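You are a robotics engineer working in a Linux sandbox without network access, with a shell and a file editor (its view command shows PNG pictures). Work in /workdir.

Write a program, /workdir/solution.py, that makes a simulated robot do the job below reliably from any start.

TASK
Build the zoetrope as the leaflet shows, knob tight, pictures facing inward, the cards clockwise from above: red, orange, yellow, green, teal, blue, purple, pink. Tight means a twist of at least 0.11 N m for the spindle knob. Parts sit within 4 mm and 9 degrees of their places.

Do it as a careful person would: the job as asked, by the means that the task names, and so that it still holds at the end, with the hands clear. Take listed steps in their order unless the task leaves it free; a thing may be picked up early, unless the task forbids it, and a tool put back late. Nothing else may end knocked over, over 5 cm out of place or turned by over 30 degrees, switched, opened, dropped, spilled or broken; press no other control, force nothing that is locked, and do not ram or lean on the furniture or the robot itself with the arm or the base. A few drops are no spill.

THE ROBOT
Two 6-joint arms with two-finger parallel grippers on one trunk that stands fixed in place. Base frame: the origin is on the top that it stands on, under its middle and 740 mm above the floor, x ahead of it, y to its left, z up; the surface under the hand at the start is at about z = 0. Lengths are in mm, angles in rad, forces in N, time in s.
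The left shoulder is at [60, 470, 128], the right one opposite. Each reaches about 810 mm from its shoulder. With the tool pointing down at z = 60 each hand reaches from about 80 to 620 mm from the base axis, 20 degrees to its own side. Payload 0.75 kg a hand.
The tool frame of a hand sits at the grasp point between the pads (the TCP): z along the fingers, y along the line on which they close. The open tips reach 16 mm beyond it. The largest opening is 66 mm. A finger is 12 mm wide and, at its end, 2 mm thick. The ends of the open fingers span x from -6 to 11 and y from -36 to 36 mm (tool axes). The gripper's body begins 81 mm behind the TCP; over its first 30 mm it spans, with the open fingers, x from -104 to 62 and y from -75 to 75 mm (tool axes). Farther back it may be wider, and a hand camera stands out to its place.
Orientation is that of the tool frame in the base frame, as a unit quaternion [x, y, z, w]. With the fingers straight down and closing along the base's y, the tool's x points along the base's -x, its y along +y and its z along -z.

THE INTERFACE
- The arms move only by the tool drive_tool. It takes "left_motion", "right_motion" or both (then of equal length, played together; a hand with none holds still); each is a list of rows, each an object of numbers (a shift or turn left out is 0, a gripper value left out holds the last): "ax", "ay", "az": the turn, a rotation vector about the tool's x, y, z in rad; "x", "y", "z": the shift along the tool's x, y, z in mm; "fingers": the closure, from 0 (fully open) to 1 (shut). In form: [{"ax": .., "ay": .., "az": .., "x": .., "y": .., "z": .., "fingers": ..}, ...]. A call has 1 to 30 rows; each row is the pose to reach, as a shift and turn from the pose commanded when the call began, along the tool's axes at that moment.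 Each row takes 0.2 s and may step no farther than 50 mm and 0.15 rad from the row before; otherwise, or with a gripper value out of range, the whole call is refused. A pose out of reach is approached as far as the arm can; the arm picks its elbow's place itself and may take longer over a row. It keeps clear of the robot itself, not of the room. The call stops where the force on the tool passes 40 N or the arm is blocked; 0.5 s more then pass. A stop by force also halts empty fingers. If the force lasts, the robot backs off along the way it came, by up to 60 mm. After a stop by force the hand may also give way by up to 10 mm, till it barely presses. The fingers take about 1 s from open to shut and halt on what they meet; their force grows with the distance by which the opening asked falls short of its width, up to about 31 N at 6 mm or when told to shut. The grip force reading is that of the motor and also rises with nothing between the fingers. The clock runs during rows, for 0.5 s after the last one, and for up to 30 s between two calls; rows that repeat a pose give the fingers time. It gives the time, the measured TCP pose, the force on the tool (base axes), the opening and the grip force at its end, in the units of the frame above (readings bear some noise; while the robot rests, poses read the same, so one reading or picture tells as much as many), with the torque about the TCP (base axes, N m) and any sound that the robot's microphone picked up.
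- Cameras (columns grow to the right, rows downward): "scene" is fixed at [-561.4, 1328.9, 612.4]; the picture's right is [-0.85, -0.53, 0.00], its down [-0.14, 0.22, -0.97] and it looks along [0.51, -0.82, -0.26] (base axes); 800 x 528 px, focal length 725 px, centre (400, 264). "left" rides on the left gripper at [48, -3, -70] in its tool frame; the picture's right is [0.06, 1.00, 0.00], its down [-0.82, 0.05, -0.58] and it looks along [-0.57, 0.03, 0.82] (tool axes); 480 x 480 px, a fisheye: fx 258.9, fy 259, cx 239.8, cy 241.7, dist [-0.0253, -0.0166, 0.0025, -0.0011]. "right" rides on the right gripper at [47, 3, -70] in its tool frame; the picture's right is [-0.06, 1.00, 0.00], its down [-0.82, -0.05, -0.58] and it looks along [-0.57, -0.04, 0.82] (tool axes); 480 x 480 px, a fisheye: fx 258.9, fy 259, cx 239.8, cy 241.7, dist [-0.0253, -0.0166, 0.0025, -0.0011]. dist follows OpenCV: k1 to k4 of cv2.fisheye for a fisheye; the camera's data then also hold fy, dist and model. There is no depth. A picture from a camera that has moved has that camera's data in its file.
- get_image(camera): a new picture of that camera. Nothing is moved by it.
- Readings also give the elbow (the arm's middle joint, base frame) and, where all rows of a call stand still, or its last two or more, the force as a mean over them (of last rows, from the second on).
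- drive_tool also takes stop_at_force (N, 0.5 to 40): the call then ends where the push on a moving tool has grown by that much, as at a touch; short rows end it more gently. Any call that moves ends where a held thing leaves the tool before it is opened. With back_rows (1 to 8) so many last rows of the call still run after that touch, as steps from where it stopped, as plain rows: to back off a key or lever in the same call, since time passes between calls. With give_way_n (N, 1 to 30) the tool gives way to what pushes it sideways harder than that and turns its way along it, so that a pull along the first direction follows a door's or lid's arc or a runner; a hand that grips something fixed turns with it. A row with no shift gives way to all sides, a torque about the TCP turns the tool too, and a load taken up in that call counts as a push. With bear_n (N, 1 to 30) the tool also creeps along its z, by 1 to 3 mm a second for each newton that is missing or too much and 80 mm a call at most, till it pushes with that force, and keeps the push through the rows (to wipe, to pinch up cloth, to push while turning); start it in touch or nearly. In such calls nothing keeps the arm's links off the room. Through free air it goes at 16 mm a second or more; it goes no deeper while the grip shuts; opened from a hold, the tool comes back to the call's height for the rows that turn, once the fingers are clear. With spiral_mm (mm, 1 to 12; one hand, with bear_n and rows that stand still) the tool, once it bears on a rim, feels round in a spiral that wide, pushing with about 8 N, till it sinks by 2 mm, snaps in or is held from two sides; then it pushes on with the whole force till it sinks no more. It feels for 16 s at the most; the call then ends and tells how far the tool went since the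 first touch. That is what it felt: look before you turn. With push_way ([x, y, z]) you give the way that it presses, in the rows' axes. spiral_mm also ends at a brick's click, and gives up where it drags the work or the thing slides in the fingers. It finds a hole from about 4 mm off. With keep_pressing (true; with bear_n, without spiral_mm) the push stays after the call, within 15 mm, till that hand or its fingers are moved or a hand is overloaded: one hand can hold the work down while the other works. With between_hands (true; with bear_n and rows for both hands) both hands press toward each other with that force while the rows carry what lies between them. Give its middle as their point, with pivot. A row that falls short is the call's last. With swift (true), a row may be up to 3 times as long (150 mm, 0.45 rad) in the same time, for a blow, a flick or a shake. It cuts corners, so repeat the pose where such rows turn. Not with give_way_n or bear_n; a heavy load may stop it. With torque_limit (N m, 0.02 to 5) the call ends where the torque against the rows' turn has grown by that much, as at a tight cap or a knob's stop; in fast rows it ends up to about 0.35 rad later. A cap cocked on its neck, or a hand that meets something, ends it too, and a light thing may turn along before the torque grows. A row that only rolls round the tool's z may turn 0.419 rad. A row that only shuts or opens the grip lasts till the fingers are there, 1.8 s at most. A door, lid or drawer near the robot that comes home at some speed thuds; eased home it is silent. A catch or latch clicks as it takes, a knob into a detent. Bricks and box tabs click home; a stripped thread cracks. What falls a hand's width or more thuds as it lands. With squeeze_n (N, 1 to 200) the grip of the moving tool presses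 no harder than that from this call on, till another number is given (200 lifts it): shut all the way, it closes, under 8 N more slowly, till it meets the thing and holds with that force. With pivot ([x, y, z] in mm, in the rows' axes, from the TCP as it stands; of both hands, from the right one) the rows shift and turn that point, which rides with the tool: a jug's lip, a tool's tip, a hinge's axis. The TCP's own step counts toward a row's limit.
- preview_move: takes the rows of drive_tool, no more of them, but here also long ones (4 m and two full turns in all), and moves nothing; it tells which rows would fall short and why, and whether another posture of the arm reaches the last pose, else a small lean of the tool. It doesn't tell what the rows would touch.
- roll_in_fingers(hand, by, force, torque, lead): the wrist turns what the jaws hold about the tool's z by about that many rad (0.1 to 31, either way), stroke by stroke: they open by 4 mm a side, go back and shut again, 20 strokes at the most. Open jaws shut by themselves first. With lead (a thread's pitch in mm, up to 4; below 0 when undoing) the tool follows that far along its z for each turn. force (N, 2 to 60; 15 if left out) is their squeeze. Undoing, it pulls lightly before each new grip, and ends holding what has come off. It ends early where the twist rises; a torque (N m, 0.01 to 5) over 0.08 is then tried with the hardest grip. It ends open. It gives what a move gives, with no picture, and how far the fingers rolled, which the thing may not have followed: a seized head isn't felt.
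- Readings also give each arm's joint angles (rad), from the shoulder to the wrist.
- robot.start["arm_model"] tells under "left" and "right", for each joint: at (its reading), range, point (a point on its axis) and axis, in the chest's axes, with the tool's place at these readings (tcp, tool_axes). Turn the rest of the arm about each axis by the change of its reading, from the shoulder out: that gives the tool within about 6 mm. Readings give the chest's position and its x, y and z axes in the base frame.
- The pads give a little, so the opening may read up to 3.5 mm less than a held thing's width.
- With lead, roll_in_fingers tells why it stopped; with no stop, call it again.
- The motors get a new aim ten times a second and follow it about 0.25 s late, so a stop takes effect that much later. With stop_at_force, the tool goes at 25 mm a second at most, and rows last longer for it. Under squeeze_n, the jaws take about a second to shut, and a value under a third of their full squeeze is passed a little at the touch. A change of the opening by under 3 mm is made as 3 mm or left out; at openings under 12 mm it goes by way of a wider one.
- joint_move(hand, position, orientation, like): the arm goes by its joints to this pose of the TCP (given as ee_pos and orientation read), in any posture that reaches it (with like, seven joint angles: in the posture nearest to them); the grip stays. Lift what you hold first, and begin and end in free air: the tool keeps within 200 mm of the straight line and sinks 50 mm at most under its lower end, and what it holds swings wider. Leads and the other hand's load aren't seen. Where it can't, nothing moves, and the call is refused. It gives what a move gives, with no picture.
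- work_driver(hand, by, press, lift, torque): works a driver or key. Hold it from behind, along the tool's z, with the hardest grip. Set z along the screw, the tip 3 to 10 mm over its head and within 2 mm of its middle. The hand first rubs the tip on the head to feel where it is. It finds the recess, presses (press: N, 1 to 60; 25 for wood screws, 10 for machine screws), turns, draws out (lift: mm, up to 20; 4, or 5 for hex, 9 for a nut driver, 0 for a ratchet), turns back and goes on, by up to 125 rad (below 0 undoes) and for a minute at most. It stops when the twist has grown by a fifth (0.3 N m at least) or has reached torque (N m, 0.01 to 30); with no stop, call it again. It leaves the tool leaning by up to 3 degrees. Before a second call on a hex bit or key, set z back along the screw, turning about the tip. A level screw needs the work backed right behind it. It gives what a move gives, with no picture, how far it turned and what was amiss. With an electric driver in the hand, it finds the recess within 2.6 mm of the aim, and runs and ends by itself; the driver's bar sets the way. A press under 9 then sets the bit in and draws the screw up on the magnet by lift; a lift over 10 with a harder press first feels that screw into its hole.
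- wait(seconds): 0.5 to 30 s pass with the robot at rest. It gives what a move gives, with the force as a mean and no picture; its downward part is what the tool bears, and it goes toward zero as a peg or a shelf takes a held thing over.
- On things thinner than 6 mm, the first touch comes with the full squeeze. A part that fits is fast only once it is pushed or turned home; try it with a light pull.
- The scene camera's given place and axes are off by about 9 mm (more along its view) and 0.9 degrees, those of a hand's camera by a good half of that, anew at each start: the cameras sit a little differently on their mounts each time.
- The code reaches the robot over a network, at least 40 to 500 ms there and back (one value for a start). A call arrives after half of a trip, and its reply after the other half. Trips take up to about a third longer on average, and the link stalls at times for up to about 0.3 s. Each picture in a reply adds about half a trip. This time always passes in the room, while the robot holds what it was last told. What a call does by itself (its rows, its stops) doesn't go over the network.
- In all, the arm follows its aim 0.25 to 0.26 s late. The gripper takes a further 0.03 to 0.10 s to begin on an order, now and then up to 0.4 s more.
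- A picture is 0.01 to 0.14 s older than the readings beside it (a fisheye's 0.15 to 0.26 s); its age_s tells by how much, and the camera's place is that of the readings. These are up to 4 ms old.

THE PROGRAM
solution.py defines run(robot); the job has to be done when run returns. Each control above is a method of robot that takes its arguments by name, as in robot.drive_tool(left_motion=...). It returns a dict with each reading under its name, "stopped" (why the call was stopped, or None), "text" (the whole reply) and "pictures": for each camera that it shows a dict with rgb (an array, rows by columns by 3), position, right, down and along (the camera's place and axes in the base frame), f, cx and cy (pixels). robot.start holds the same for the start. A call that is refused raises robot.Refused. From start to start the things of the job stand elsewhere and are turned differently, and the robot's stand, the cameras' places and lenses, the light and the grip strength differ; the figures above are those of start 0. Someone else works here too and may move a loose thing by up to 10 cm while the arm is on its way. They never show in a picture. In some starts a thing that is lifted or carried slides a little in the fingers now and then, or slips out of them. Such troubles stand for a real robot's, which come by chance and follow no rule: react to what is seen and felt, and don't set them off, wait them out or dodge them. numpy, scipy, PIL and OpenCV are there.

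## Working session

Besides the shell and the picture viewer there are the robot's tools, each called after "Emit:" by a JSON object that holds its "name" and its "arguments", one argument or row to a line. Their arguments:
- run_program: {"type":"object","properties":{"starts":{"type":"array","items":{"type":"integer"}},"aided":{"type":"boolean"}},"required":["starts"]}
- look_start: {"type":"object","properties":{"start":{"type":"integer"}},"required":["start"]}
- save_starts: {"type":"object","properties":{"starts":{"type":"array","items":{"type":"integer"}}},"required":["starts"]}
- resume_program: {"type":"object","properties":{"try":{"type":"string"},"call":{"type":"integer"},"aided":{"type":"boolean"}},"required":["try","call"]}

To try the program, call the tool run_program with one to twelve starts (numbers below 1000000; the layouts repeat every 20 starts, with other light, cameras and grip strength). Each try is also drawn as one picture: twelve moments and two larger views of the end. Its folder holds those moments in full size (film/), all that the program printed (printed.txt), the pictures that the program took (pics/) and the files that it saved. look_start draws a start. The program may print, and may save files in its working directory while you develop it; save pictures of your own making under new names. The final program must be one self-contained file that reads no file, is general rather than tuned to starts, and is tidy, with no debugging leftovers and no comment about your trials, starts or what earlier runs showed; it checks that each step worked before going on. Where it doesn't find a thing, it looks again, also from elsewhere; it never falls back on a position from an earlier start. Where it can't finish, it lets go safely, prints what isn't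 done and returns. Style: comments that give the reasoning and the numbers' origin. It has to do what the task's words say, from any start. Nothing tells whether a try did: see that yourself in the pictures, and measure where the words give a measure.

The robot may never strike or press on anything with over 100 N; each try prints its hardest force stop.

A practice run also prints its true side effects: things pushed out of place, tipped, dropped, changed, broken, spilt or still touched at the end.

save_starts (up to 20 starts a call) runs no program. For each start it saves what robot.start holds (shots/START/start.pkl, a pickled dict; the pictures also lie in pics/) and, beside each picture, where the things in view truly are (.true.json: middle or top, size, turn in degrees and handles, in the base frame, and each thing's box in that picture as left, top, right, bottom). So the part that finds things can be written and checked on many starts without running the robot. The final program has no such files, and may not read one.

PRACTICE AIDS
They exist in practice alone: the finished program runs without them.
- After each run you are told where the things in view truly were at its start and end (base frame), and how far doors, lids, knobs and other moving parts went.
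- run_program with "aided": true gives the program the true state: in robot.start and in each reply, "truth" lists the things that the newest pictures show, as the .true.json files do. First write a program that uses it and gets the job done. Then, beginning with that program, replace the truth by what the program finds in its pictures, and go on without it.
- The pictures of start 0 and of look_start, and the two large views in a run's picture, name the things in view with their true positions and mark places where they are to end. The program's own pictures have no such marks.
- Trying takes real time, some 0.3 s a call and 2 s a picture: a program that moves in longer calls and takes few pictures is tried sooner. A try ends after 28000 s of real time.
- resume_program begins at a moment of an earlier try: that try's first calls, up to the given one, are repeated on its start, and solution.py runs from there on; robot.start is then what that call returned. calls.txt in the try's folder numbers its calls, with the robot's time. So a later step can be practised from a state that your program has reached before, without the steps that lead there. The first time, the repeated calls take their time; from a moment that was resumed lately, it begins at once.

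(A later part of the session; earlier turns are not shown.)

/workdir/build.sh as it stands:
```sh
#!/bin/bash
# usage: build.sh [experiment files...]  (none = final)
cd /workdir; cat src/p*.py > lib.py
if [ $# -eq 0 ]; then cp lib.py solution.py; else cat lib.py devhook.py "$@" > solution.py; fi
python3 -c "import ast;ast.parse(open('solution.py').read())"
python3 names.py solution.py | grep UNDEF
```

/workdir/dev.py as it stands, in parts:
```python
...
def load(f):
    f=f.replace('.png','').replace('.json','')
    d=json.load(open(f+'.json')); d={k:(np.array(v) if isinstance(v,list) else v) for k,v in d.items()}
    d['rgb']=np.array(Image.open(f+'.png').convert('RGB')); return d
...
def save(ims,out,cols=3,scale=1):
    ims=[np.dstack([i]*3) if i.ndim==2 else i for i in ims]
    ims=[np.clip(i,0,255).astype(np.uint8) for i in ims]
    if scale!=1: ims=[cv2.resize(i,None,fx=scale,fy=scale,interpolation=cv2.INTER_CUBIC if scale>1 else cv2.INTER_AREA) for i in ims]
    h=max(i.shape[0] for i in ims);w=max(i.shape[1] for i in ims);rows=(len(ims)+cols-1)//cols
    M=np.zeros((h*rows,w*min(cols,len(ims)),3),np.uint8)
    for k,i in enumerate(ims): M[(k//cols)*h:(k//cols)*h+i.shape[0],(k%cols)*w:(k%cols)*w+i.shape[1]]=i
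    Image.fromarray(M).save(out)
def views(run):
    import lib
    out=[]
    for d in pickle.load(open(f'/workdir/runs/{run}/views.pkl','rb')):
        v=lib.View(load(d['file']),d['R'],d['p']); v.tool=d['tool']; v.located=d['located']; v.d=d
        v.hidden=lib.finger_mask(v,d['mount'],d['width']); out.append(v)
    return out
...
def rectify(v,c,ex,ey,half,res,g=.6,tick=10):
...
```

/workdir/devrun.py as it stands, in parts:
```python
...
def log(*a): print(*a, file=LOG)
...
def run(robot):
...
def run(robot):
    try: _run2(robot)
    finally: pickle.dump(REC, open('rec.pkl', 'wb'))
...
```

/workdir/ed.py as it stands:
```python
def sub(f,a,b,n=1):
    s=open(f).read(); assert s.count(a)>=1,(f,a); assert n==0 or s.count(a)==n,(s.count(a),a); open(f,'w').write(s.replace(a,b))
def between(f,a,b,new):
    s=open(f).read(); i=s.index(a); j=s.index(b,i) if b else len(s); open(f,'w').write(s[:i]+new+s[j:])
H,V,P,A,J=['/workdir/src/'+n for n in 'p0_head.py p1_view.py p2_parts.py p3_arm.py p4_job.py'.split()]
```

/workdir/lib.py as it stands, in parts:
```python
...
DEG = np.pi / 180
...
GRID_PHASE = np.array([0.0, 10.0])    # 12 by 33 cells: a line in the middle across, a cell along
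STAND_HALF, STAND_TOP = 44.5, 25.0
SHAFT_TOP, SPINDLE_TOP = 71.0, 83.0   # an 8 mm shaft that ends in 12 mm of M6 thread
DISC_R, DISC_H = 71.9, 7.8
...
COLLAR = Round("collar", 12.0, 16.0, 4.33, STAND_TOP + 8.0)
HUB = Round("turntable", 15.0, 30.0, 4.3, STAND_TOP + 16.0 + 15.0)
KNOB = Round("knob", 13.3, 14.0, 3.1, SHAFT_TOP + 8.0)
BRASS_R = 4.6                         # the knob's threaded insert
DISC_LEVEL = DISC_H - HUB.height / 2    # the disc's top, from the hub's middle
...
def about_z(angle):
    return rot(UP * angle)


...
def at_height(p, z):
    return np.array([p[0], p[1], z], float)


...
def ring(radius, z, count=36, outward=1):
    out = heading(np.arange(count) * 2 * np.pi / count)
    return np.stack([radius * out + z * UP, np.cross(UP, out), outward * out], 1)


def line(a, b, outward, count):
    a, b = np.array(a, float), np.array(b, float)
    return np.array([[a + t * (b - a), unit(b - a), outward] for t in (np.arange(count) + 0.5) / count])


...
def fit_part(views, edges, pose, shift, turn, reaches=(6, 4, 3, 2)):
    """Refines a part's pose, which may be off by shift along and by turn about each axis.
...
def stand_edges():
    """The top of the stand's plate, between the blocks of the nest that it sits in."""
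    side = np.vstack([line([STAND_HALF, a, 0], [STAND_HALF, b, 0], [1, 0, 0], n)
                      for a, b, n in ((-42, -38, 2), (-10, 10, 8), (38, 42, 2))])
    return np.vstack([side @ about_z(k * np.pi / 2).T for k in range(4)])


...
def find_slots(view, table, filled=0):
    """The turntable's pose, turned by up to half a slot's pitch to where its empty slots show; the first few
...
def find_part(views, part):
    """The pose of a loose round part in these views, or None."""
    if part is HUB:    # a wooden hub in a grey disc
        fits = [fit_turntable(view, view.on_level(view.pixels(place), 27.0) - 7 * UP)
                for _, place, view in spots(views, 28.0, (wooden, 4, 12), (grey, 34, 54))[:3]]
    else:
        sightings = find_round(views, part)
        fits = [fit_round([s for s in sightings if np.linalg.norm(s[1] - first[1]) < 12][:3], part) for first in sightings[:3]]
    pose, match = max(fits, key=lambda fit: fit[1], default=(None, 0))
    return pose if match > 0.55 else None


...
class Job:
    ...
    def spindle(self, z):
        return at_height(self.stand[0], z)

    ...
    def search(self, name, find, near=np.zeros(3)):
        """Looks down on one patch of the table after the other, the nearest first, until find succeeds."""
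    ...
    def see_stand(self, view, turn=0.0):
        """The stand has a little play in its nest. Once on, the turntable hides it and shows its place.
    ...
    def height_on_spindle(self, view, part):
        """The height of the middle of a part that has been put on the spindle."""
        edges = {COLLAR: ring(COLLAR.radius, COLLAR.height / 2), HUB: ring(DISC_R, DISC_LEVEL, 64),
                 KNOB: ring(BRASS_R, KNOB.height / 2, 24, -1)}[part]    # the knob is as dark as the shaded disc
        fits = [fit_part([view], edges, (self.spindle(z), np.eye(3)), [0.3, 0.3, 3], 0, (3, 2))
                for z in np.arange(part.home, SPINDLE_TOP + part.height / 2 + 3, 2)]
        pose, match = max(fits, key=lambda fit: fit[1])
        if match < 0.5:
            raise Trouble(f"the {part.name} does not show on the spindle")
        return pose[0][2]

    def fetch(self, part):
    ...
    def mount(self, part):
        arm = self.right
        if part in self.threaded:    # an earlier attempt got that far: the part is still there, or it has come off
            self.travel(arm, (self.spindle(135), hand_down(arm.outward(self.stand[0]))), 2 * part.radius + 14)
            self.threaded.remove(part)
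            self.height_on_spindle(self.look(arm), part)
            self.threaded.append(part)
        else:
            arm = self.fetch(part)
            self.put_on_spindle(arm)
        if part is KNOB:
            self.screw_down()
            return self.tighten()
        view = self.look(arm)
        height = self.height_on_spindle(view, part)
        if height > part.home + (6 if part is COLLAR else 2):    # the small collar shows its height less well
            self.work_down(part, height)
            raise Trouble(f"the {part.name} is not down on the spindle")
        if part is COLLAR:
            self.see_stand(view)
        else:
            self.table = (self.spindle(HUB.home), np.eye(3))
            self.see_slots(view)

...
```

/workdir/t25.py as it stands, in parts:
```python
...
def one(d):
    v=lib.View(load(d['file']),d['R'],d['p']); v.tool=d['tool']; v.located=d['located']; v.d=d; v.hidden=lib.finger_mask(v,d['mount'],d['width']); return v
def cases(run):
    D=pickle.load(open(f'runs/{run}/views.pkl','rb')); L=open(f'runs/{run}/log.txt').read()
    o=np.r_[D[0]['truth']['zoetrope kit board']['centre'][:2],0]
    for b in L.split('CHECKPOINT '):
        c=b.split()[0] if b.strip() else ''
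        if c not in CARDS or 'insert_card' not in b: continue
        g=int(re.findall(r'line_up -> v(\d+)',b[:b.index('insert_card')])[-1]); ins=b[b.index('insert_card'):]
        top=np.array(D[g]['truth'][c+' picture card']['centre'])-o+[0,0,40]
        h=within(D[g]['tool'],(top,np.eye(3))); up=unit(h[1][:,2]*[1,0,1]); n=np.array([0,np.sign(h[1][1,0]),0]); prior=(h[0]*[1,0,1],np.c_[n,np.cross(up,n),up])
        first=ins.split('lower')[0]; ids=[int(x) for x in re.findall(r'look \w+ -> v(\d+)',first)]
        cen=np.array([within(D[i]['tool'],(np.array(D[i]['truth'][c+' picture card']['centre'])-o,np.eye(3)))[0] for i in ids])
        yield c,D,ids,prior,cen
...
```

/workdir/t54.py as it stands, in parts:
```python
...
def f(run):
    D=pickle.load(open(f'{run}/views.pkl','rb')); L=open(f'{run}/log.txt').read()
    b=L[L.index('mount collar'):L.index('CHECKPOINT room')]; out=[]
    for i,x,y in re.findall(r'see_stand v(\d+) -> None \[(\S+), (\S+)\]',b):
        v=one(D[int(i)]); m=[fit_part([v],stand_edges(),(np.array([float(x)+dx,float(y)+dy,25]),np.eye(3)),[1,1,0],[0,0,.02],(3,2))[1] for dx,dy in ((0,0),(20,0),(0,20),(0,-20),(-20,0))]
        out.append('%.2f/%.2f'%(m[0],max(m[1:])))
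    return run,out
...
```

View /workdir/v/a.png

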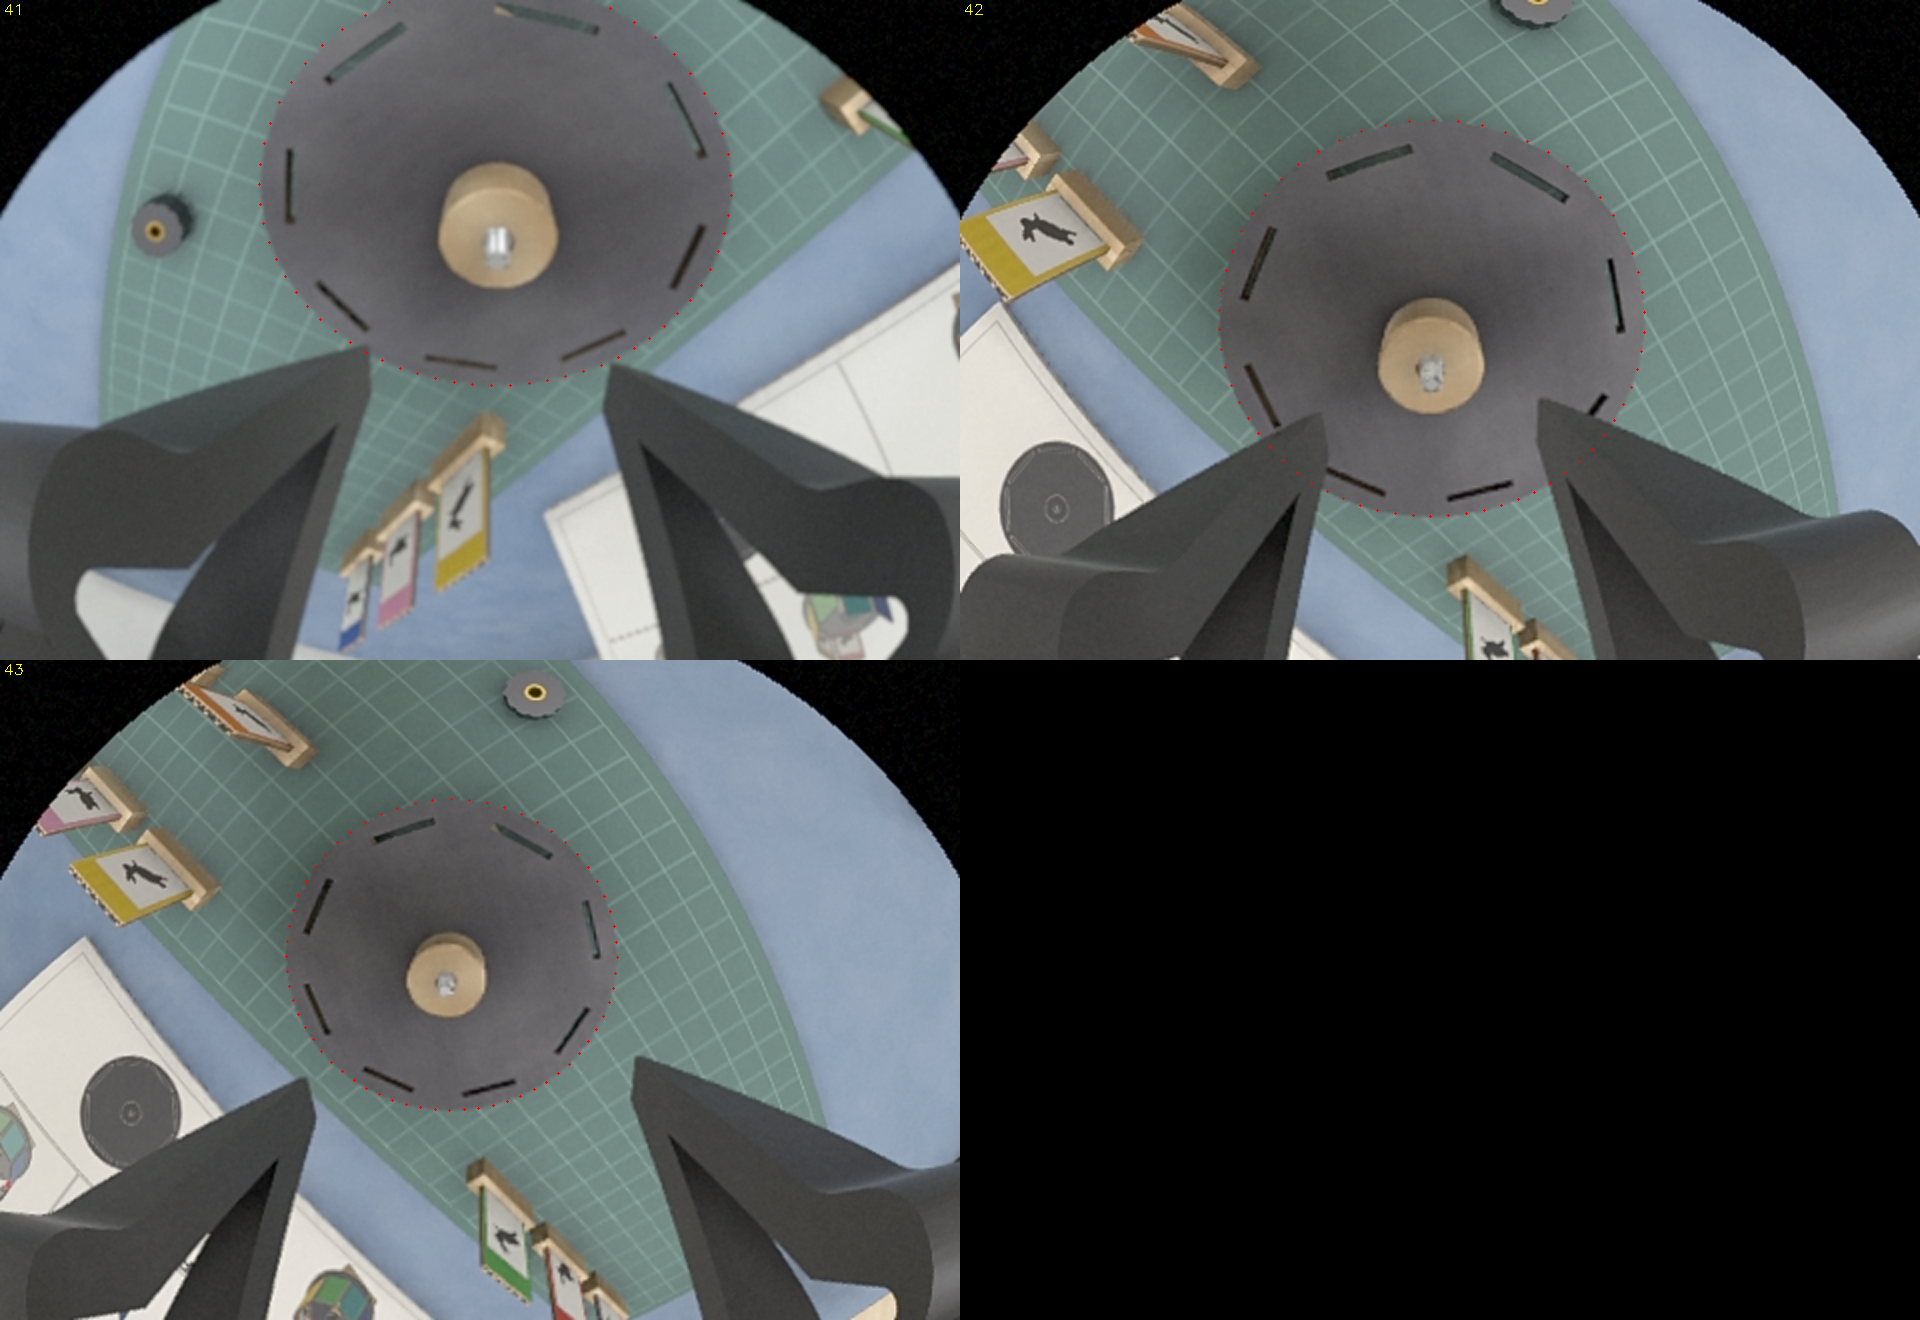

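```bash
cd /workdir; for r in runs/040_* runs/035_*; do sed -n '1,/CHECKPOINT room/p' $r/log.txt | grep see_stand | tail -3 | sed 's/.*->//' | tr '\n' ' '; sed -n '/mount turntable/,$p' $r/log.txt | grep -m1 see_stand | sed 's/.*->//' | cut -c1-30 | tr '\n' ' '; echo $r; done; cat > t56.py <<'E'
from t25 import *
D=pickle.load(open('runs/040_start552/views.pkl','rb'))
ims=[]
for i in (9,10,16,23):
    v=one(D[i]); print(D[i]['truth']['spindle stand'], v.p)
    im=rectify(v,(10,0,25),(0,-1,0),(-1,0,0),(62,62),.16,g=1)
    for s in (-1,1):
        k=int((62+s*44.5)/.16); cv2.line(im,(k,0),(k,800),(255,0,0)); cv2.line(im,(0,k),(800,k),(255,0,0))
    ims.append(im)
save(ims,'v/a.png',2)
E
python3 t56.py
```

```text
 0.825 [9.59, -0.99]   0.838 [9.53, -1.01]   0.965 [9.65, -0.89]   0.902 [9.79, -0.53] [-0.   0. runs/040_start112
 0.839 [9.78, -0.25]   0.836 [9.82, -0.29]   0.962 [9.46, -0.77]   0.872 [9.78, -0.45] [ 0.  -0. runs/040_start510
 0.856 [9.69, -0.39]   0.848 [9.71, -0.43]   0.967 [9.28, -0.97]   0.887 [9.54, 0.52] [ 0.  -0.  runs/040_start516
 0.849 [10.09, 0.12]   0.826 [10.16, 0.14]   0.918 [9.65, -0.17]   0.886 [9.75, 0.29] [0.1 0.  6 runs/040_start518
 0.894 [9.65, -0.36]   0.854 [9.63, -0.39]   0.990 [9.3, -0.58]   0.865 [9.55, 0.59] [-0. -0.   runs/040_start543
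 0.954 [9.87, -0.1]   0.953 [9.84, -0.12]   0.989 [9.53, -0.59]   0.873 [9.76, -0.16] [  0.1  - runs/040_start544
 0.822 [9.84, -0.16]   0.814 [9.8, -0.12]   0.923 [9.44, -0.64]   0.903 [9.69, -0.46] [ 0.2 -0. runs/040_start548
 0.831 [9.94, -0.26]   0.805 [9.96, -0.23]   0.959 [9.36, -0.82]   0.928 [9.71, 0.03] [ 0.1 -0.  runs/040_start549
 0.887 [9.72, -0.35]   0.859 [9.72, -0.4]   0.980 [9.44, -0.99]   0.873 [9.92, -0.63] [ 0.1 -0. runs/040_start550
 0.722 [9.47, -1.33]   0.728 [9.47, -1.41]   0.912 [8.93, -1.48]  runs/040_start552
 0.839 [9.78, -0.27]   0.804 [9.84, -0.29]   0.953 [9.48, -0.74]   0.870 [9.42, -0.29] [  0.1  - runs/040_start553
 0.944 [9.64, -0.29]   0.850 [9.65, -0.3]   0.985 [9.07, -0.79]   0.892 [9.75, -0.19] [-0.  -0. runs/040_start555
 None [29.33, -39.95]   None [29.33, -39.95]   None [29.33, -39.95]  runs/035_start112
 None [9.79, -0.25]   None [9.81, -0.16]   None [9.99, -0.09]   None [10.22, -0.17] [  0.   - runs/035_start113
 None [9.94, 0.02]   None [9.96, 0.08]   None [9.36, -0.6]   None [9.58, -0.07] [0.1 0.  8 runs/035_start114
 None [9.87, -0.23]   None [9.88, -0.19]   None [9.29, -0.59]   None [9.73, -0.46] [ 0.  -0.  runs/035_start115
 None [9.72, -0.37]   None [9.81, -0.41]   None [9.32, -0.89]   None [9.44, -0.21] [ 0.1 -0.1 runs/035_start116
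 None [9.74, -0.15]   None [9.78, -0.23]   None [9.14, -0.79]   None [9.65, -0.47] [ 0.1  0.  runs/035_start117
 None [9.83, -0.0]   None [9.93, 0.09]   None [9.41, -0.35]   None [9.75, 0.07] [ 0.1 -0.1  runs/035_start118
 None [9.58, -0.31]   None [9.61, -0.42]   None [10.08, -0.17]   None [9.93, 0.16] [ 0.1 -0.   runs/035_start119
 None [9.8, -0.52]   None [9.76, -0.41]   None [9.25, -0.93]   None [9.6, 0.08] [ 0.1  0.  - runs/035_start120
 None [9.43, -1.0]   None [9.41, -1.14]   None [9.43, -1.24]   None [9.52, -0.3] [ 0.1 -0.   runs/035_start121
 None [9.81, -0.54]   None [9.83, -0.4]   None [10.01, -0.49]   None [9.65, 0.71] [  0.    0. runs/035_start124
 None [9.73, -0.35]   None [9.73, -0.34]   None [9.32, -0.88]   None [9.5, -0.21] [  0.1  -0. runs/035_start126
{'name': 'spindle stand', 'centre': [358.0, -49.0, 45.0], 'size': [90.0, 90.0, 76.0], 'yaw': -90.0, 'tilt': 0, 'foot_top_z': [7.0, 83.0]} [-25.8 -40.2 241.7]
{'name': 'spindle stand', 'centre': [358.0, -49.0, 45.0], 'size': [90.0, 90.0, 76.0], 'yaw': -90.0, 'tilt': 0, 'foot_top_z': [7.0, 83.0]} [-22.3  47.3 233.6]
{'name': 'spindle stand', 'centre': [358.0, -49.0, 45.0], 'size': [90.0, 90.0, 76.0], 'yaw': -90.0, 'tilt': 0, 'foot_top_z': [7.0, 83.0]} [-33.9 -57.6 164.4]
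{'name': 'spindle stand', 'centre': [358.0, -49.0, 45.0], 'size': [90.0, 90.0, 76.0], 'yaw': -90.0, 'tilt': 0, 'foot_top_z': [7.0, 83.0]} [-36.5 -56.3 192.2]
```

View /workdir/v/a.png

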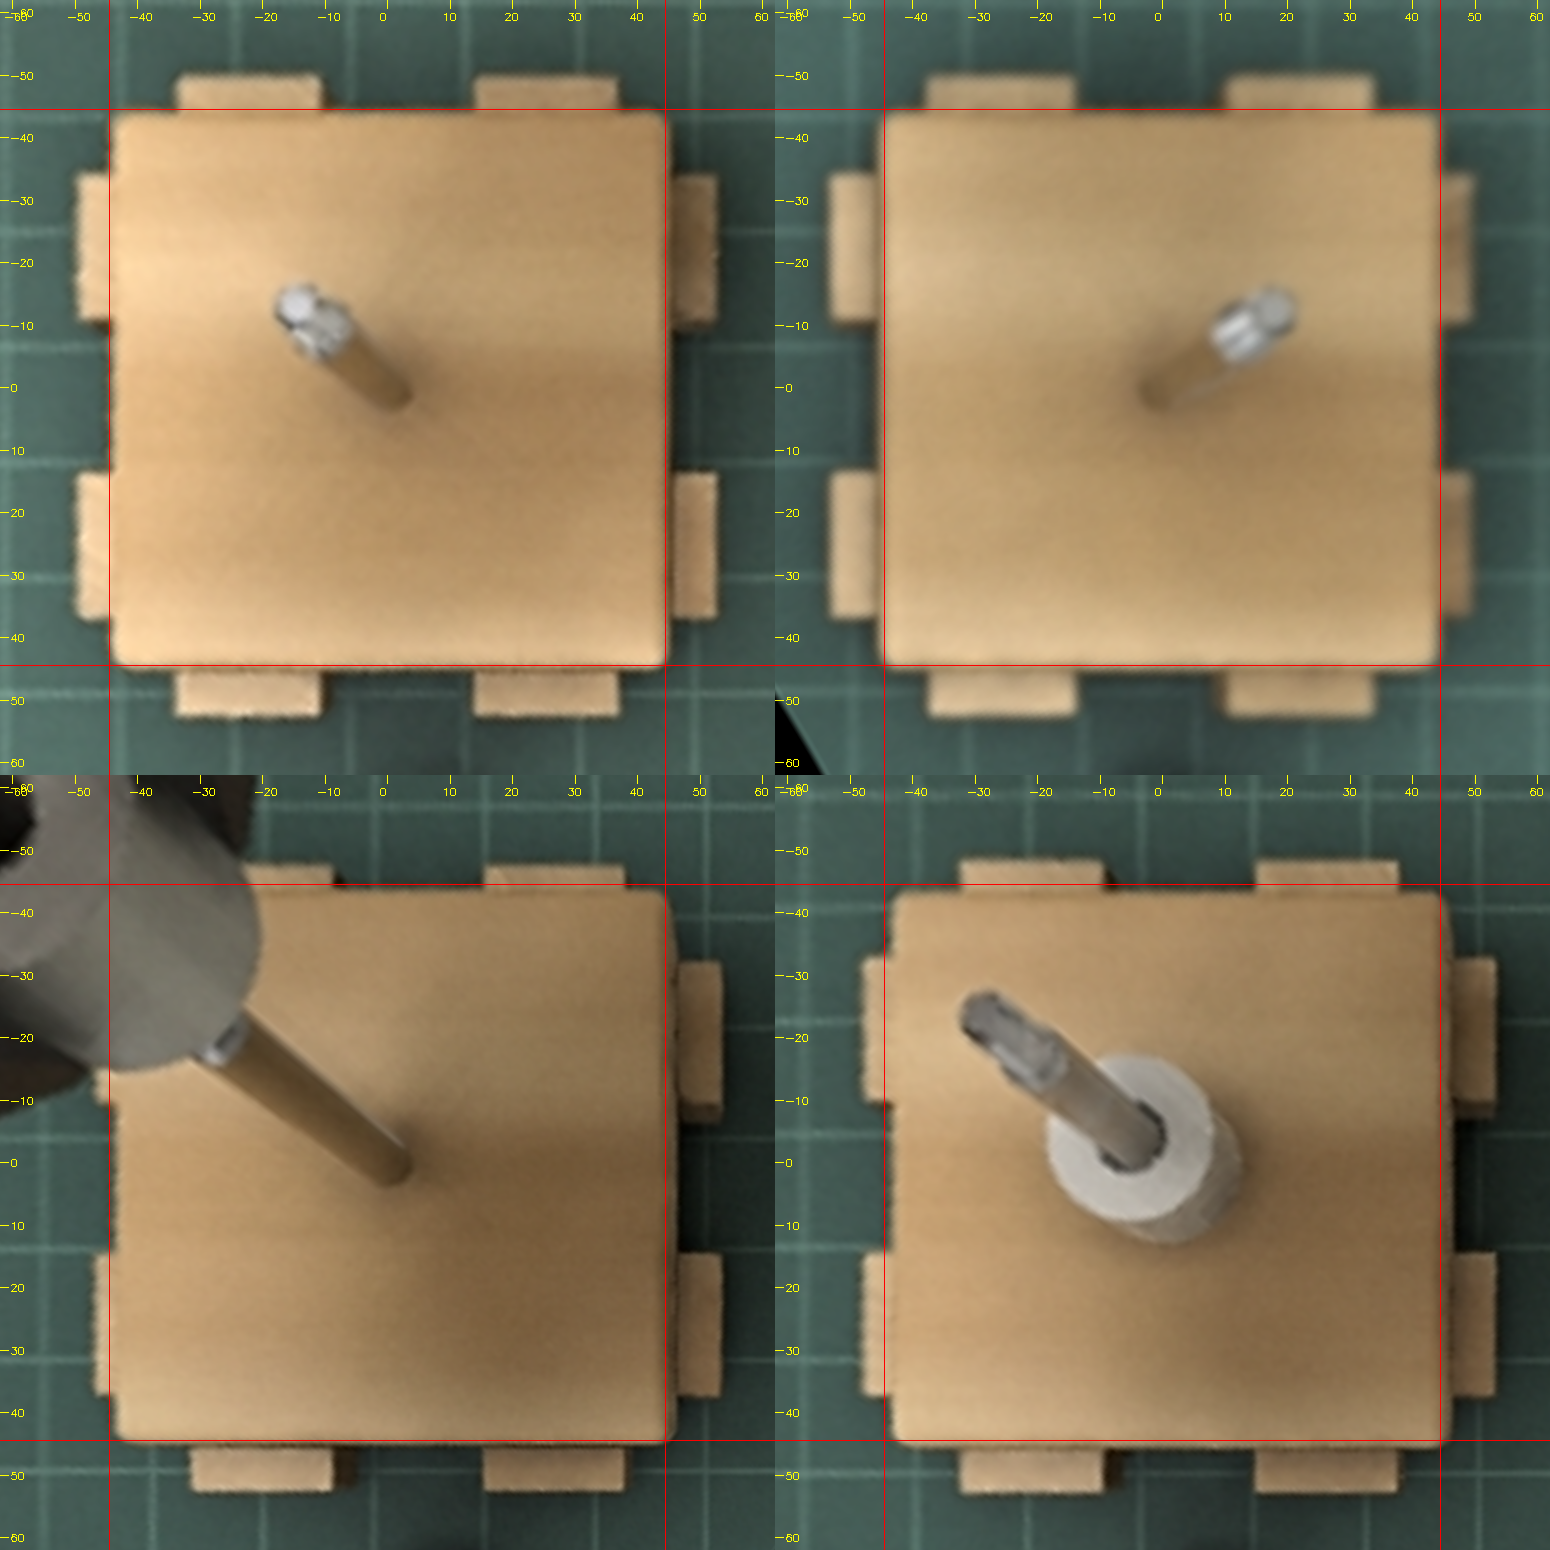

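```bash
cd /workdir; cat > t57.py <<'E'
from t25 import *
from multiprocessing import Pool
cv2.setNumThreads(1)
np.set_printoptions(precision=2,suppress=True,linewidth=200)
def edges(h,z):
    side = np.vstack([line([h, a, z], [h, b, z], [1, 0, 0], n) for a, b, n in ((-42, -38, 2), (-10, 10, 8), (38, 42, 2))])
    return np.vstack([side @ about_z(k * np.pi / 2).T for k in range(4)])
PAR=[(44.5,0),(44.5,-1.5),(44.5,-2.5),(44.5,-3.5),(44.9,-1.5),(44.9,-2.5),(44.9,-3.5)]
def f(run):
    D=pickle.load(open(f'{run}/views.pkl','rb')); L=open(f'{run}/log.txt').read()
    b=L[:L.index('CHECKPOINT room')]; out=[]
    ids=[int(i) for i in re.findall(r'see_stand v(\d+) ->',b)]
    for k,i in enumerate(ids):
        kind=0 if D[i]['width']>60 else 2 if k==len(ids)-1 else 1
        if kind==1 and k>4: continue
        v=one(D[i]); r=[]
        for h,z in PAR:
            p=(np.array([10.,0,25]),np.eye(3))
            for _ in range(2): p,m=fit_part([v],edges(h,z),p,[1,1,0],[0,0,.02],(3,2))
            s=np.sign(v.p[1]); r.append((p[0][0]-10,p[0][1]*s,m))
        out.append((kind,r))
    return out
with Pool() as p: R=sum(p.map(f,[r for r in sorted(glob.glob('runs/035_*')+glob.glob('runs/040_*')) if r!='runs/035_start112']),[])
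for kind in range(3):
    A=np.array([r for k,r in R if k==kind]); print(kind,len(A))
    for j,par in enumerate(PAR): print('  ',par,'mean',A[:,j].mean(0),'sd',A[:,j].std(0),'max',np.abs(A[:,j,:2]).max(0),'min m',A[:,j,2].min())
E
python3 t57.py
```

```text
0 24
   (44.5, 0) mean [-0.38  0.56  0.98] sd [0.08 0.19 0.01] max [0.49 0.91] min m 0.9514489673864261
   (44.5, -1.5) mean [-0.19  0.31  0.88] sd [0.05 0.15 0.04] max [0.28 0.61] min m 0.8086193080224371
   (44.5, -2.5) mean [-0.12  0.27  0.71] sd [0.05 0.21 0.05] max [0.2 0.7] min m 0.6357692580785167
   (44.5, -3.5) mean [-0.32  0.44  0.57] sd [0.11 0.2  0.03] max [0.51 0.79] min m 0.523719415126873
   (44.9, -1.5) mean [-0.14  0.24  0.97] sd [0.05 0.12 0.01] max [0.23 0.48] min m 0.9313592347028591
   (44.9, -2.5) mean [-0.01  0.06  0.96] sd [0.04 0.08 0.02] max [0.09 0.21] min m 0.9208329395378
   (44.9, -3.5) mean [ 0.11 -0.07  0.86] sd [0.04 0.1  0.05] max [0.18 0.19] min m 0.7767438646352574
1 70
   (44.5, 0) mean [-0.23  0.34  0.85] sd [0.15 0.3  0.05] max [0.6  1.24] min m 0.7127843625343133
   (44.5, -1.5) mean [-0.25  0.31  0.82] sd [0.07 0.18 0.08] max [0.42 0.86] min m 0.5639841281174588
   (44.5, -2.5) mean [-0.41  0.35  0.71] sd [0.06 0.36 0.08] max [0.56 0.99] min m 0.46656547689596745
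   (44.5, -3.5) mean [-0.55  0.48  0.67] sd [0.06 0.43 0.07] max [0.69 1.59] min m 0.4613110687754342
   (44.9, -1.5) mean [0.   0.04 0.87] sd [0.08 0.18 0.05] max [0.19 0.65] min m 0.7108342391547645
   (44.9, -2.5) mean [0.01 0.02 0.86] sd [0.05 0.15 0.08] max [0.12 0.68] min m 0.572006680989099
   (44.9, -3.5) mean [-0.1   0.11  0.74] sd [0.08 0.28 0.08] max [0.24 1.27] min m 0.4848808038170778
2 23
   (44.5, 0) mean [-0.57  0.72  0.96] sd [0.28 0.33 0.03] max [1.08 1.48] min m 0.8772002186850315
   (44.5, -1.5) mean [-0.41  0.46  0.86] sd [0.27 0.23 0.07] max [0.75 0.75] min m 0.6439459485422677
   (44.5, -2.5) mean [-0.41  0.37  0.65] sd [0.21 0.3  0.06] max [0.66 0.66] min m 0.5271195393668365
   (44.5, -3.5) mean [ 0.08 -0.11  0.51] sd [0.42 0.49 0.04] max [0.8  1.06] min m 0.441246595268983
   (44.9, -1.5) mean [-0.34  0.45  0.95] sd [0.27 0.26 0.03] max [0.67 0.99] min m 0.8774984912306287
   (44.9, -2.5) mean [-0.23  0.28  0.95] sd [0.28 0.21 0.06] max [0.53 0.52] min m 0.7237997367817552
   (44.9, -3.5) mean [-0.16  0.11  0.79] sd [0.27 0.28 0.07] max [0.46 0.59] min m 0.5778482940602998
```

```bash
cd /workdir; cat > e.py <<'E'
from ed import *
sub(H,'STAND_HALF, STAND_TOP = 44.5, 25.0','STAND_HALF, STAND_TOP = 44.9, 25.0\nSTAND_EDGE = -2.2                     # the plate\'s edge is rounded, so its outline shows this far below its top')
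sub(P,'line([STAND_HALF, a, 0], [STAND_HALF, b, 0], [1, 0, 0], n)','line([STAND_HALF, a, STAND_EDGE], [STAND_HALF, b, STAND_EDGE], [1, 0, 0], n)')
sub(P,'''"""The top of the stand's plate, between''','''"""The outline of the stand's plate, between''')
between(J,'''        edges = {COLLAR: ring(''','''        pose, match = max(fits''','''        edges = {COLLAR: ring(COLLAR.radius, COLLAR.height / 2), HUB: ring(DISC_R, DISC_LEVEL, 64),
                 KNOB: ring(BRASS_R, KNOB.height / 2, 24, -1)}[part]    # the knob is as dark as the shaded disc
        # The stand may have shifted in its nest. A wide rim tells that from a change of height; a small one cannot.
        if part is not HUB:
            self.see_stand(view)
        play, reaches = (2.0, (5, 3, 2)) if part is HUB else (0.3, (3, 2))
        fits = [fit_part([view], edges, (self.spindle(z), np.eye(3)), [play, play, 3], 0, reaches)
                for z in np.arange(part.home, SPINDLE_TOP + part.height / 2 + 3, 2)]
''')
sub(J,'''        if part is COLLAR:
            self.see_stand(view)
        else:
            self.table =''','''        if part is HUB:
            self.table =''')
E
python3 e.py; ./build.sh devrun.py; cat > t58.py <<'E'
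from t25 import *
from multiprocessing import Pool
cv2.setNumThreads(1)
np.set_printoptions(precision=2,suppress=True,linewidth=200)
M=[0]; _f=lib.fit_part
def fp(*a,**k):
    r=_f(*a,**k); M.append(r[1]); return r
lib.fit_part=fp
def f(run):
    D=pickle.load(open(f'{run}/views.pkl','rb')); L=open(f'{run}/log.txt').read(); out=[]
    j=object.__new__(Job); j.done=[]
    for m in re.finditer(r'height_on_spindle v(\d+) (\w+) -> (\S+) T:\[ *\S+ +\S+ +(\S+) *\]',L):
        i,name=int(m[1]),m[2]; part={p.name:p for p in (COLLAR,HUB,KNOB)}[name]
        last=re.findall(r'see_stand v\d+.*-> \S+ \[(\S+), (\S+)\](.*)',L[:m.start()])[-1]
        j.stand=(np.array([float(last[0]),float(last[1]),25]),np.eye(3)); j.table=None
        if part is KNOB:
            t=np.array(re.search(r'\[(.*?)\]',last[2])[1].split(),float); j.table=(at_height(j.stand[0],56),about_z((t[2]-180)*DEG))
            j.table=find_slots(one(D[i]),j.table)
        M.clear()
        try: h=j.height_on_spindle(one(D[i]),part)
        except Trouble: h=np.nan
        out.append((run[5:],i,name,h-float(m[4].rstrip('.]')),float(m[3])-float(m[4].rstrip('.]')),max(M[part is not HUB:]),M[0]))
    return out
with Pool() as p: R=sum(p.map(f,[r for r in sorted(glob.glob('runs/035_*')+glob.glob('runs/040_*')) if r!='runs/035_start112']),[])
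for n in ('collar','turntable','knob'):
    A=np.array([r[3:] for r in R if r[2]==n]); print(n,len(A)); print(np.nanpercentile(A,[0,5,50,95,100],axis=0).T)
print([r for r in R if not r[5]>.65])
E
python3 t58.py
```

```text
collar 23
[[ 0.11  0.17  0.87  2.02  2.89]
 [-0.86 -0.18  1.06  2.08  3.97]
 [ 0.74  0.74  0.85  0.96  0.99]
 [ 0.77  0.86  0.99  0.99  0.99]]
turntable 22
[[-0.22 -0.21 -0.06  0.04  0.05]
 [-0.37 -0.3  -0.12 -0.01  0.02]
 [ 0.86  0.88  0.92  0.96  0.97]
 [ 0.86  0.87  0.92  0.95  0.96]]
knob 176
[[-0.85 -0.62  0.07  0.71  1.14]
 [-2.22 -1.23  0.16  1.04  1.53]
 [ 0.95  0.98  0.99  1.    1.  ]
 [ 0.8   0.84  0.89  0.93  0.96]]
[]
```

```bash
cd /workdir; sed -n '/CHECKPOINT straightening/,$p' runs/040_start553/log.txt | grep -v "passes\|see_stand\|move " | cut -c1-170 | head -70; for s in 112 510; do sed -n '/CHECKPOINT straightening/,$p' runs/040_start$s/log.txt | grep "ring \|^straighten\|grip" | cut -c1-120; done
```

```text
CHECKPOINT straightening call 889 t 1367.4
KNOB T:[10.  0. 79.] y83 t0
straighten_ring  [call 889 t 1367]
  see_ring -0.873 [call 889 t 1367]
    look right -> v223  [ 33.1 -25.3 192.1][ -7.4   8.9 -49.9]  w66.0 
  see_ring -> v223 
  ring red -5.8 T:[ 12. -59.  81.] y-178 t5
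  ring orange -5.7 T:[-30. -43.  81.] y137 t5
  ring green -5.0 T:[-34.  41.  81.] y47 t4
  straighten red [call 892 t 1373]
    look right -> v224  [ 14.1 -64.4 146. ][-0.2 -0.8  2.1]  w30.0 
    line_up right   (3 0.600 2.700) [call 896 t 1382]
      look right -> v225  [ 14.  -63.8 145.4][-0.1 -0.7  2.2]  w30.0 
      look right -> v226  [ 15.1 -61.6 127.4][-0.2 -0.3  2.1]  w30.0 
    line_up -> v226 
    grip 4.500 -> 4.000 
    grip 20 -> 20.000 
  straighten orange [call 904 t 1392]
    look right -> v227  [-36.  -44.7 148.7][ -0.   -0.1 137.3]  w30.0 
    line_up right   (3 0.600 2.700) [call 908 t 1399]
      look right -> v228  [-36.1 -44.7 148.7][  0.   -0.1 137.3]  w30.0 
      look right -> v229  [-34.4 -44.4 126.1][ -0.1  -0.4 137. ]  w30.0 
      look right -> v230  [-33.7 -43.9 126.2][  0.1  -0.2 137.1]  w30.0 
    line_up -> v230 
    grip 4.500 -> 4.000 
    grip 20 -> 20.000 
  straighten green [call 919 t 1412]
    look right -> v231  [-34.8  45.3 148.6][-0.1  0.1 47.6]  w30.0 
    line_up right   (3 0.600 2.700) [call 923 t 1418]
      look right -> v232  [-34.3  46.2 147.4][ 0.   0.4 47.6]  w30.0 
      look right -> v233  [-33.7  44.  132.2][ 0.3  0.3 47.2]  w30.0 
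      look right -> v234  [-34.1  42.  121.4][-0.1 -0.4 46.9]  w30.0 
      look right -> v235  [-34.   43.5 120.2][-0.4 -0.3 47.1]  w30.0 
      look right -> v236  [-32.1  45.4 130. ][ 0.1  0.  47.1]  w30.0 
    line_up -> v236 
    grip 4.500 -> 4.000 
    grip 20 -> 20.000 
  see_ring -0.873 [call 943 t 1441]
    look right -> v237  [ 32.6 -26.9 197. ][ -7.9   9.3 -49.7]  w66.0 
  see_ring -> v237 
  ring orange -5.1 T:[-31. -44.  81.] y137 t4
  straighten orange [call 946 t 1447]
    look right -> v238  [-27.8 -50.5 143.6][ -0.2  -0.5 -43. ]  w30.0 
    line_up right   (3 0.600 2.700) [call 951 t 1454]
      look right -> v239  [-28.  -50.7 143.9][ -0.3  -0.6 -43. ]  w30.0 
      look right -> v240  [-31.5 -47.8 127. ][ -0.4  -0.1 -42.9]  w30.0 
      look right -> v241  [-29.7 -47.5 127.2][  0.1   0.  -42.8]  w30.0 
    line_up -> v241 
    grip 4.500 -> 4.000 
    grip 20 -> 20.000 
straighten_ring TROUBLE the orange card leans in its slot
recover  [call 962 t 1467]
straighten_ring  [call 962 t 1467]
  see_ring -0.873 [call 962 t 1467]
    look right -> v242  [ 33.7 -24.1 198. ][ -7.7   9.3 -49.9]  w66.0 
  see_ring -> v242 
  ring orange -4.8 T:[-31. -44.  81.] y137 t4
  straighten orange [call 965 t 1469]
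    look right -> v243  [-27.4 -50.  150.1][ -0.2  -0.5 -43. ]  w30.0 
    line_up right   (3 0.600 2.700) [call 970 t 1476]
      look right -> v244  [-26.9 -50.1 150.8][ -0.2  -0.4 -43. ]  w30.0 
      look right -> v245  [-30.7 -48.  128.7][ -0.1  -0.3 -42.7]  w30.0 
      look right -> v246  [-29.9 -47.4 129. ][  0.1  -0.1 -43. ]  w30.0 
    line_up -> v246 
    grip 4.500 -> 4.000 
    grip 20 -> 20.000 
  see_ring -0.873 [call 981 t 1489]
    look right -> v247  [ 33.7 -24.6 196.4][ -7.5   9.7 -50. ]  w66.0 
  see_ring -> v247 
  ring orange -4.2 T:[-31. -44.  81.] y137 t4
straighten_ring  [call 850 t 1136]
  see_ring -0.873 [call 850 t 1136]
  see_ring -> v218 
  ring red -5.6 T:[ 10. -58.  81.] y-179 t5
  ring orange -5.6 T:[-31. -42.  81.] y136 t5
  ring green -5.6 T:[-32.  42.  81.] y46 t5
    grip 4.500 -> 5.100 
    grip 20 -> 20.200 
    grip 4.500 -> 4.200 
    grip 20 -> 20.200 
    grip 4.500 -> 4.800 
    grip 20 -> 19.800 
  see_ring -0.873 [call 889 t 1188]
  see_ring -> v228 
  ring red -3.8 T:[ 10. -59.  81.] y-179 t3
  ring green -2.8 T:[-34.  43.  81.] y46 t2
    grip 4.500 -> 3.500 
    grip 20 -> 19.500 
    grip 4.500 -> 5.100 
    grip 20 -> 20.200 
straighten_ring TROUBLE the red card leans in its slot
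straighten_ring  [call 916 t 1222]
  see_ring -0.873 [call 916 t 1222]
  see_ring -> v235 
straighten_ring  [call 813 t 1281]
  see_ring -0.873 [call 813 t 1281]
  see_ring -> v209 
  ring green -4.9 T:[-33.  42.  81.] y45 t4
    grip 4.500 -> 5.200 
    grip 20 -> 20.400 
  see_ring -0.873 [call 828 t 1307]
  see_ring -> v213 
  ring green -3.2 T:[-33.  43.  81.] y45 t2
    grip 4.500 -> 3.600 
    grip 20 -> 19.600 
straighten_ring TROUBLE the green card leans in its slot
straighten_ring  [call 851 t 1341]
  see_ring -0.873 [call 851 t 1341]
  see_ring -> v219 
```

```bash
cd /workdir; for r in runs/040_*; do echo $r $(grep -E "^ *ring |^add_card|^straighten " $r/log.txt | sed -E 's/^add_card (\w+).*/[\1]/; s/ *ring (\w+) (\S+) T:.* t([0-9]+)/\1\2\/t\3/; s/^straighten (\w+).*/S:\1/' | tr '\n' ' '); done | cut -c1-900
```

```text
runs/040_start112 [red] [orange] [yellow] [green] [teal] red-5.8/t5 orange-5.6/t5 [blue] red-6.1/t5 orange-5.5/t5 [purple] red-5.3/t5 orange-5.3/t5 [pink] red-5.6/t5 orange-5.6/t5 green-5.6/t5 red-5.6/t5 orange-5.6/t5 green-5.6/t5 red-3.8/t3 green-2.8/t2
runs/040_start510 [red] [orange] [yellow] [green] red-5.6/t5 [teal] [blue] [purple] [pink] green-4.9/t4 green-4.9/t4 green-3.2/t2
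runs/040_start516 [red] [orange] [yellow] [green] [teal] [blue] [purple] [pink]
runs/040_start518 [red] [TROUBLE] [red] [orange] [yellow] [green] [TROUBLE] [green] [teal] red-5.6/t5 [blue] orange-5.4/t5 [purple] [TROUBLE] [purple] orange-4.5/t4 [pink]
runs/040_start543 [red] [orange] [yellow] yellow-4.3/t3 [green] yellow-6.2/t5 [teal] [blue] [TROUBLE] [blue] red-5.1/t4 [purple] red-5.8/t5 [pink] red-5.8/t5 red-5.7/t5
runs/040_start544 [red] [orange] [yellow] [green] [teal] [blue] [purple] [pink] green-6.0/t5 green-5.8/t5
runs/040_start548 [red] [orange] red-4.7/t4 [yellow] red-5.5/t5 [green] [teal] [blue] [purple] [pink]
runs/040_start549 [red] [orange] [yellow] [green] [teal] [blue] red-5.4/t4 [purple] yellow-3.8/t3 purple-3.0/t3 [pink] [TROUBLE] [pink] yellow-5.7/t5 purple-6.0/t5 yellow-5.9/t5 purple-5.8/t5
runs/040_start550 [red] [orange] [yellow] [green] [teal] red-5.8/t5 [blue] red-5.8/t5 [purple] red-5.7/t5 [pink]
runs/040_start552
runs/040_start553 [red] [orange] [TROUBLE] [orange] [TROUBLE] [orange] [yellow] [green] [teal] red-4.8/t4 [blue] red-5.9/t5 orange-3.6/t3 [purple] red-5.7/t5 orange-5.5/t5 yellow-5.7/t5 [pink] [TROUBLE] [pink] red-5.6/t5 orange-5.5/t5 green-5.0/t4 red-5.8/t5 orange-5.7/t5 green-5.0/t4 orange-5.1/t4 orange-4.8/t4 orange-4.2/t4
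runs/040_start555 [red] [orange] [yellow] [green] [teal] red-4.3/t4 teal-3.7/t3 [blue] red-5.7/t5 orange-5.6/t5 teal-6.2/t5 [purple] red-5.4/t5 orange-5.6/t5 [pink] red-5.6/t5 red-5.7/t5
```

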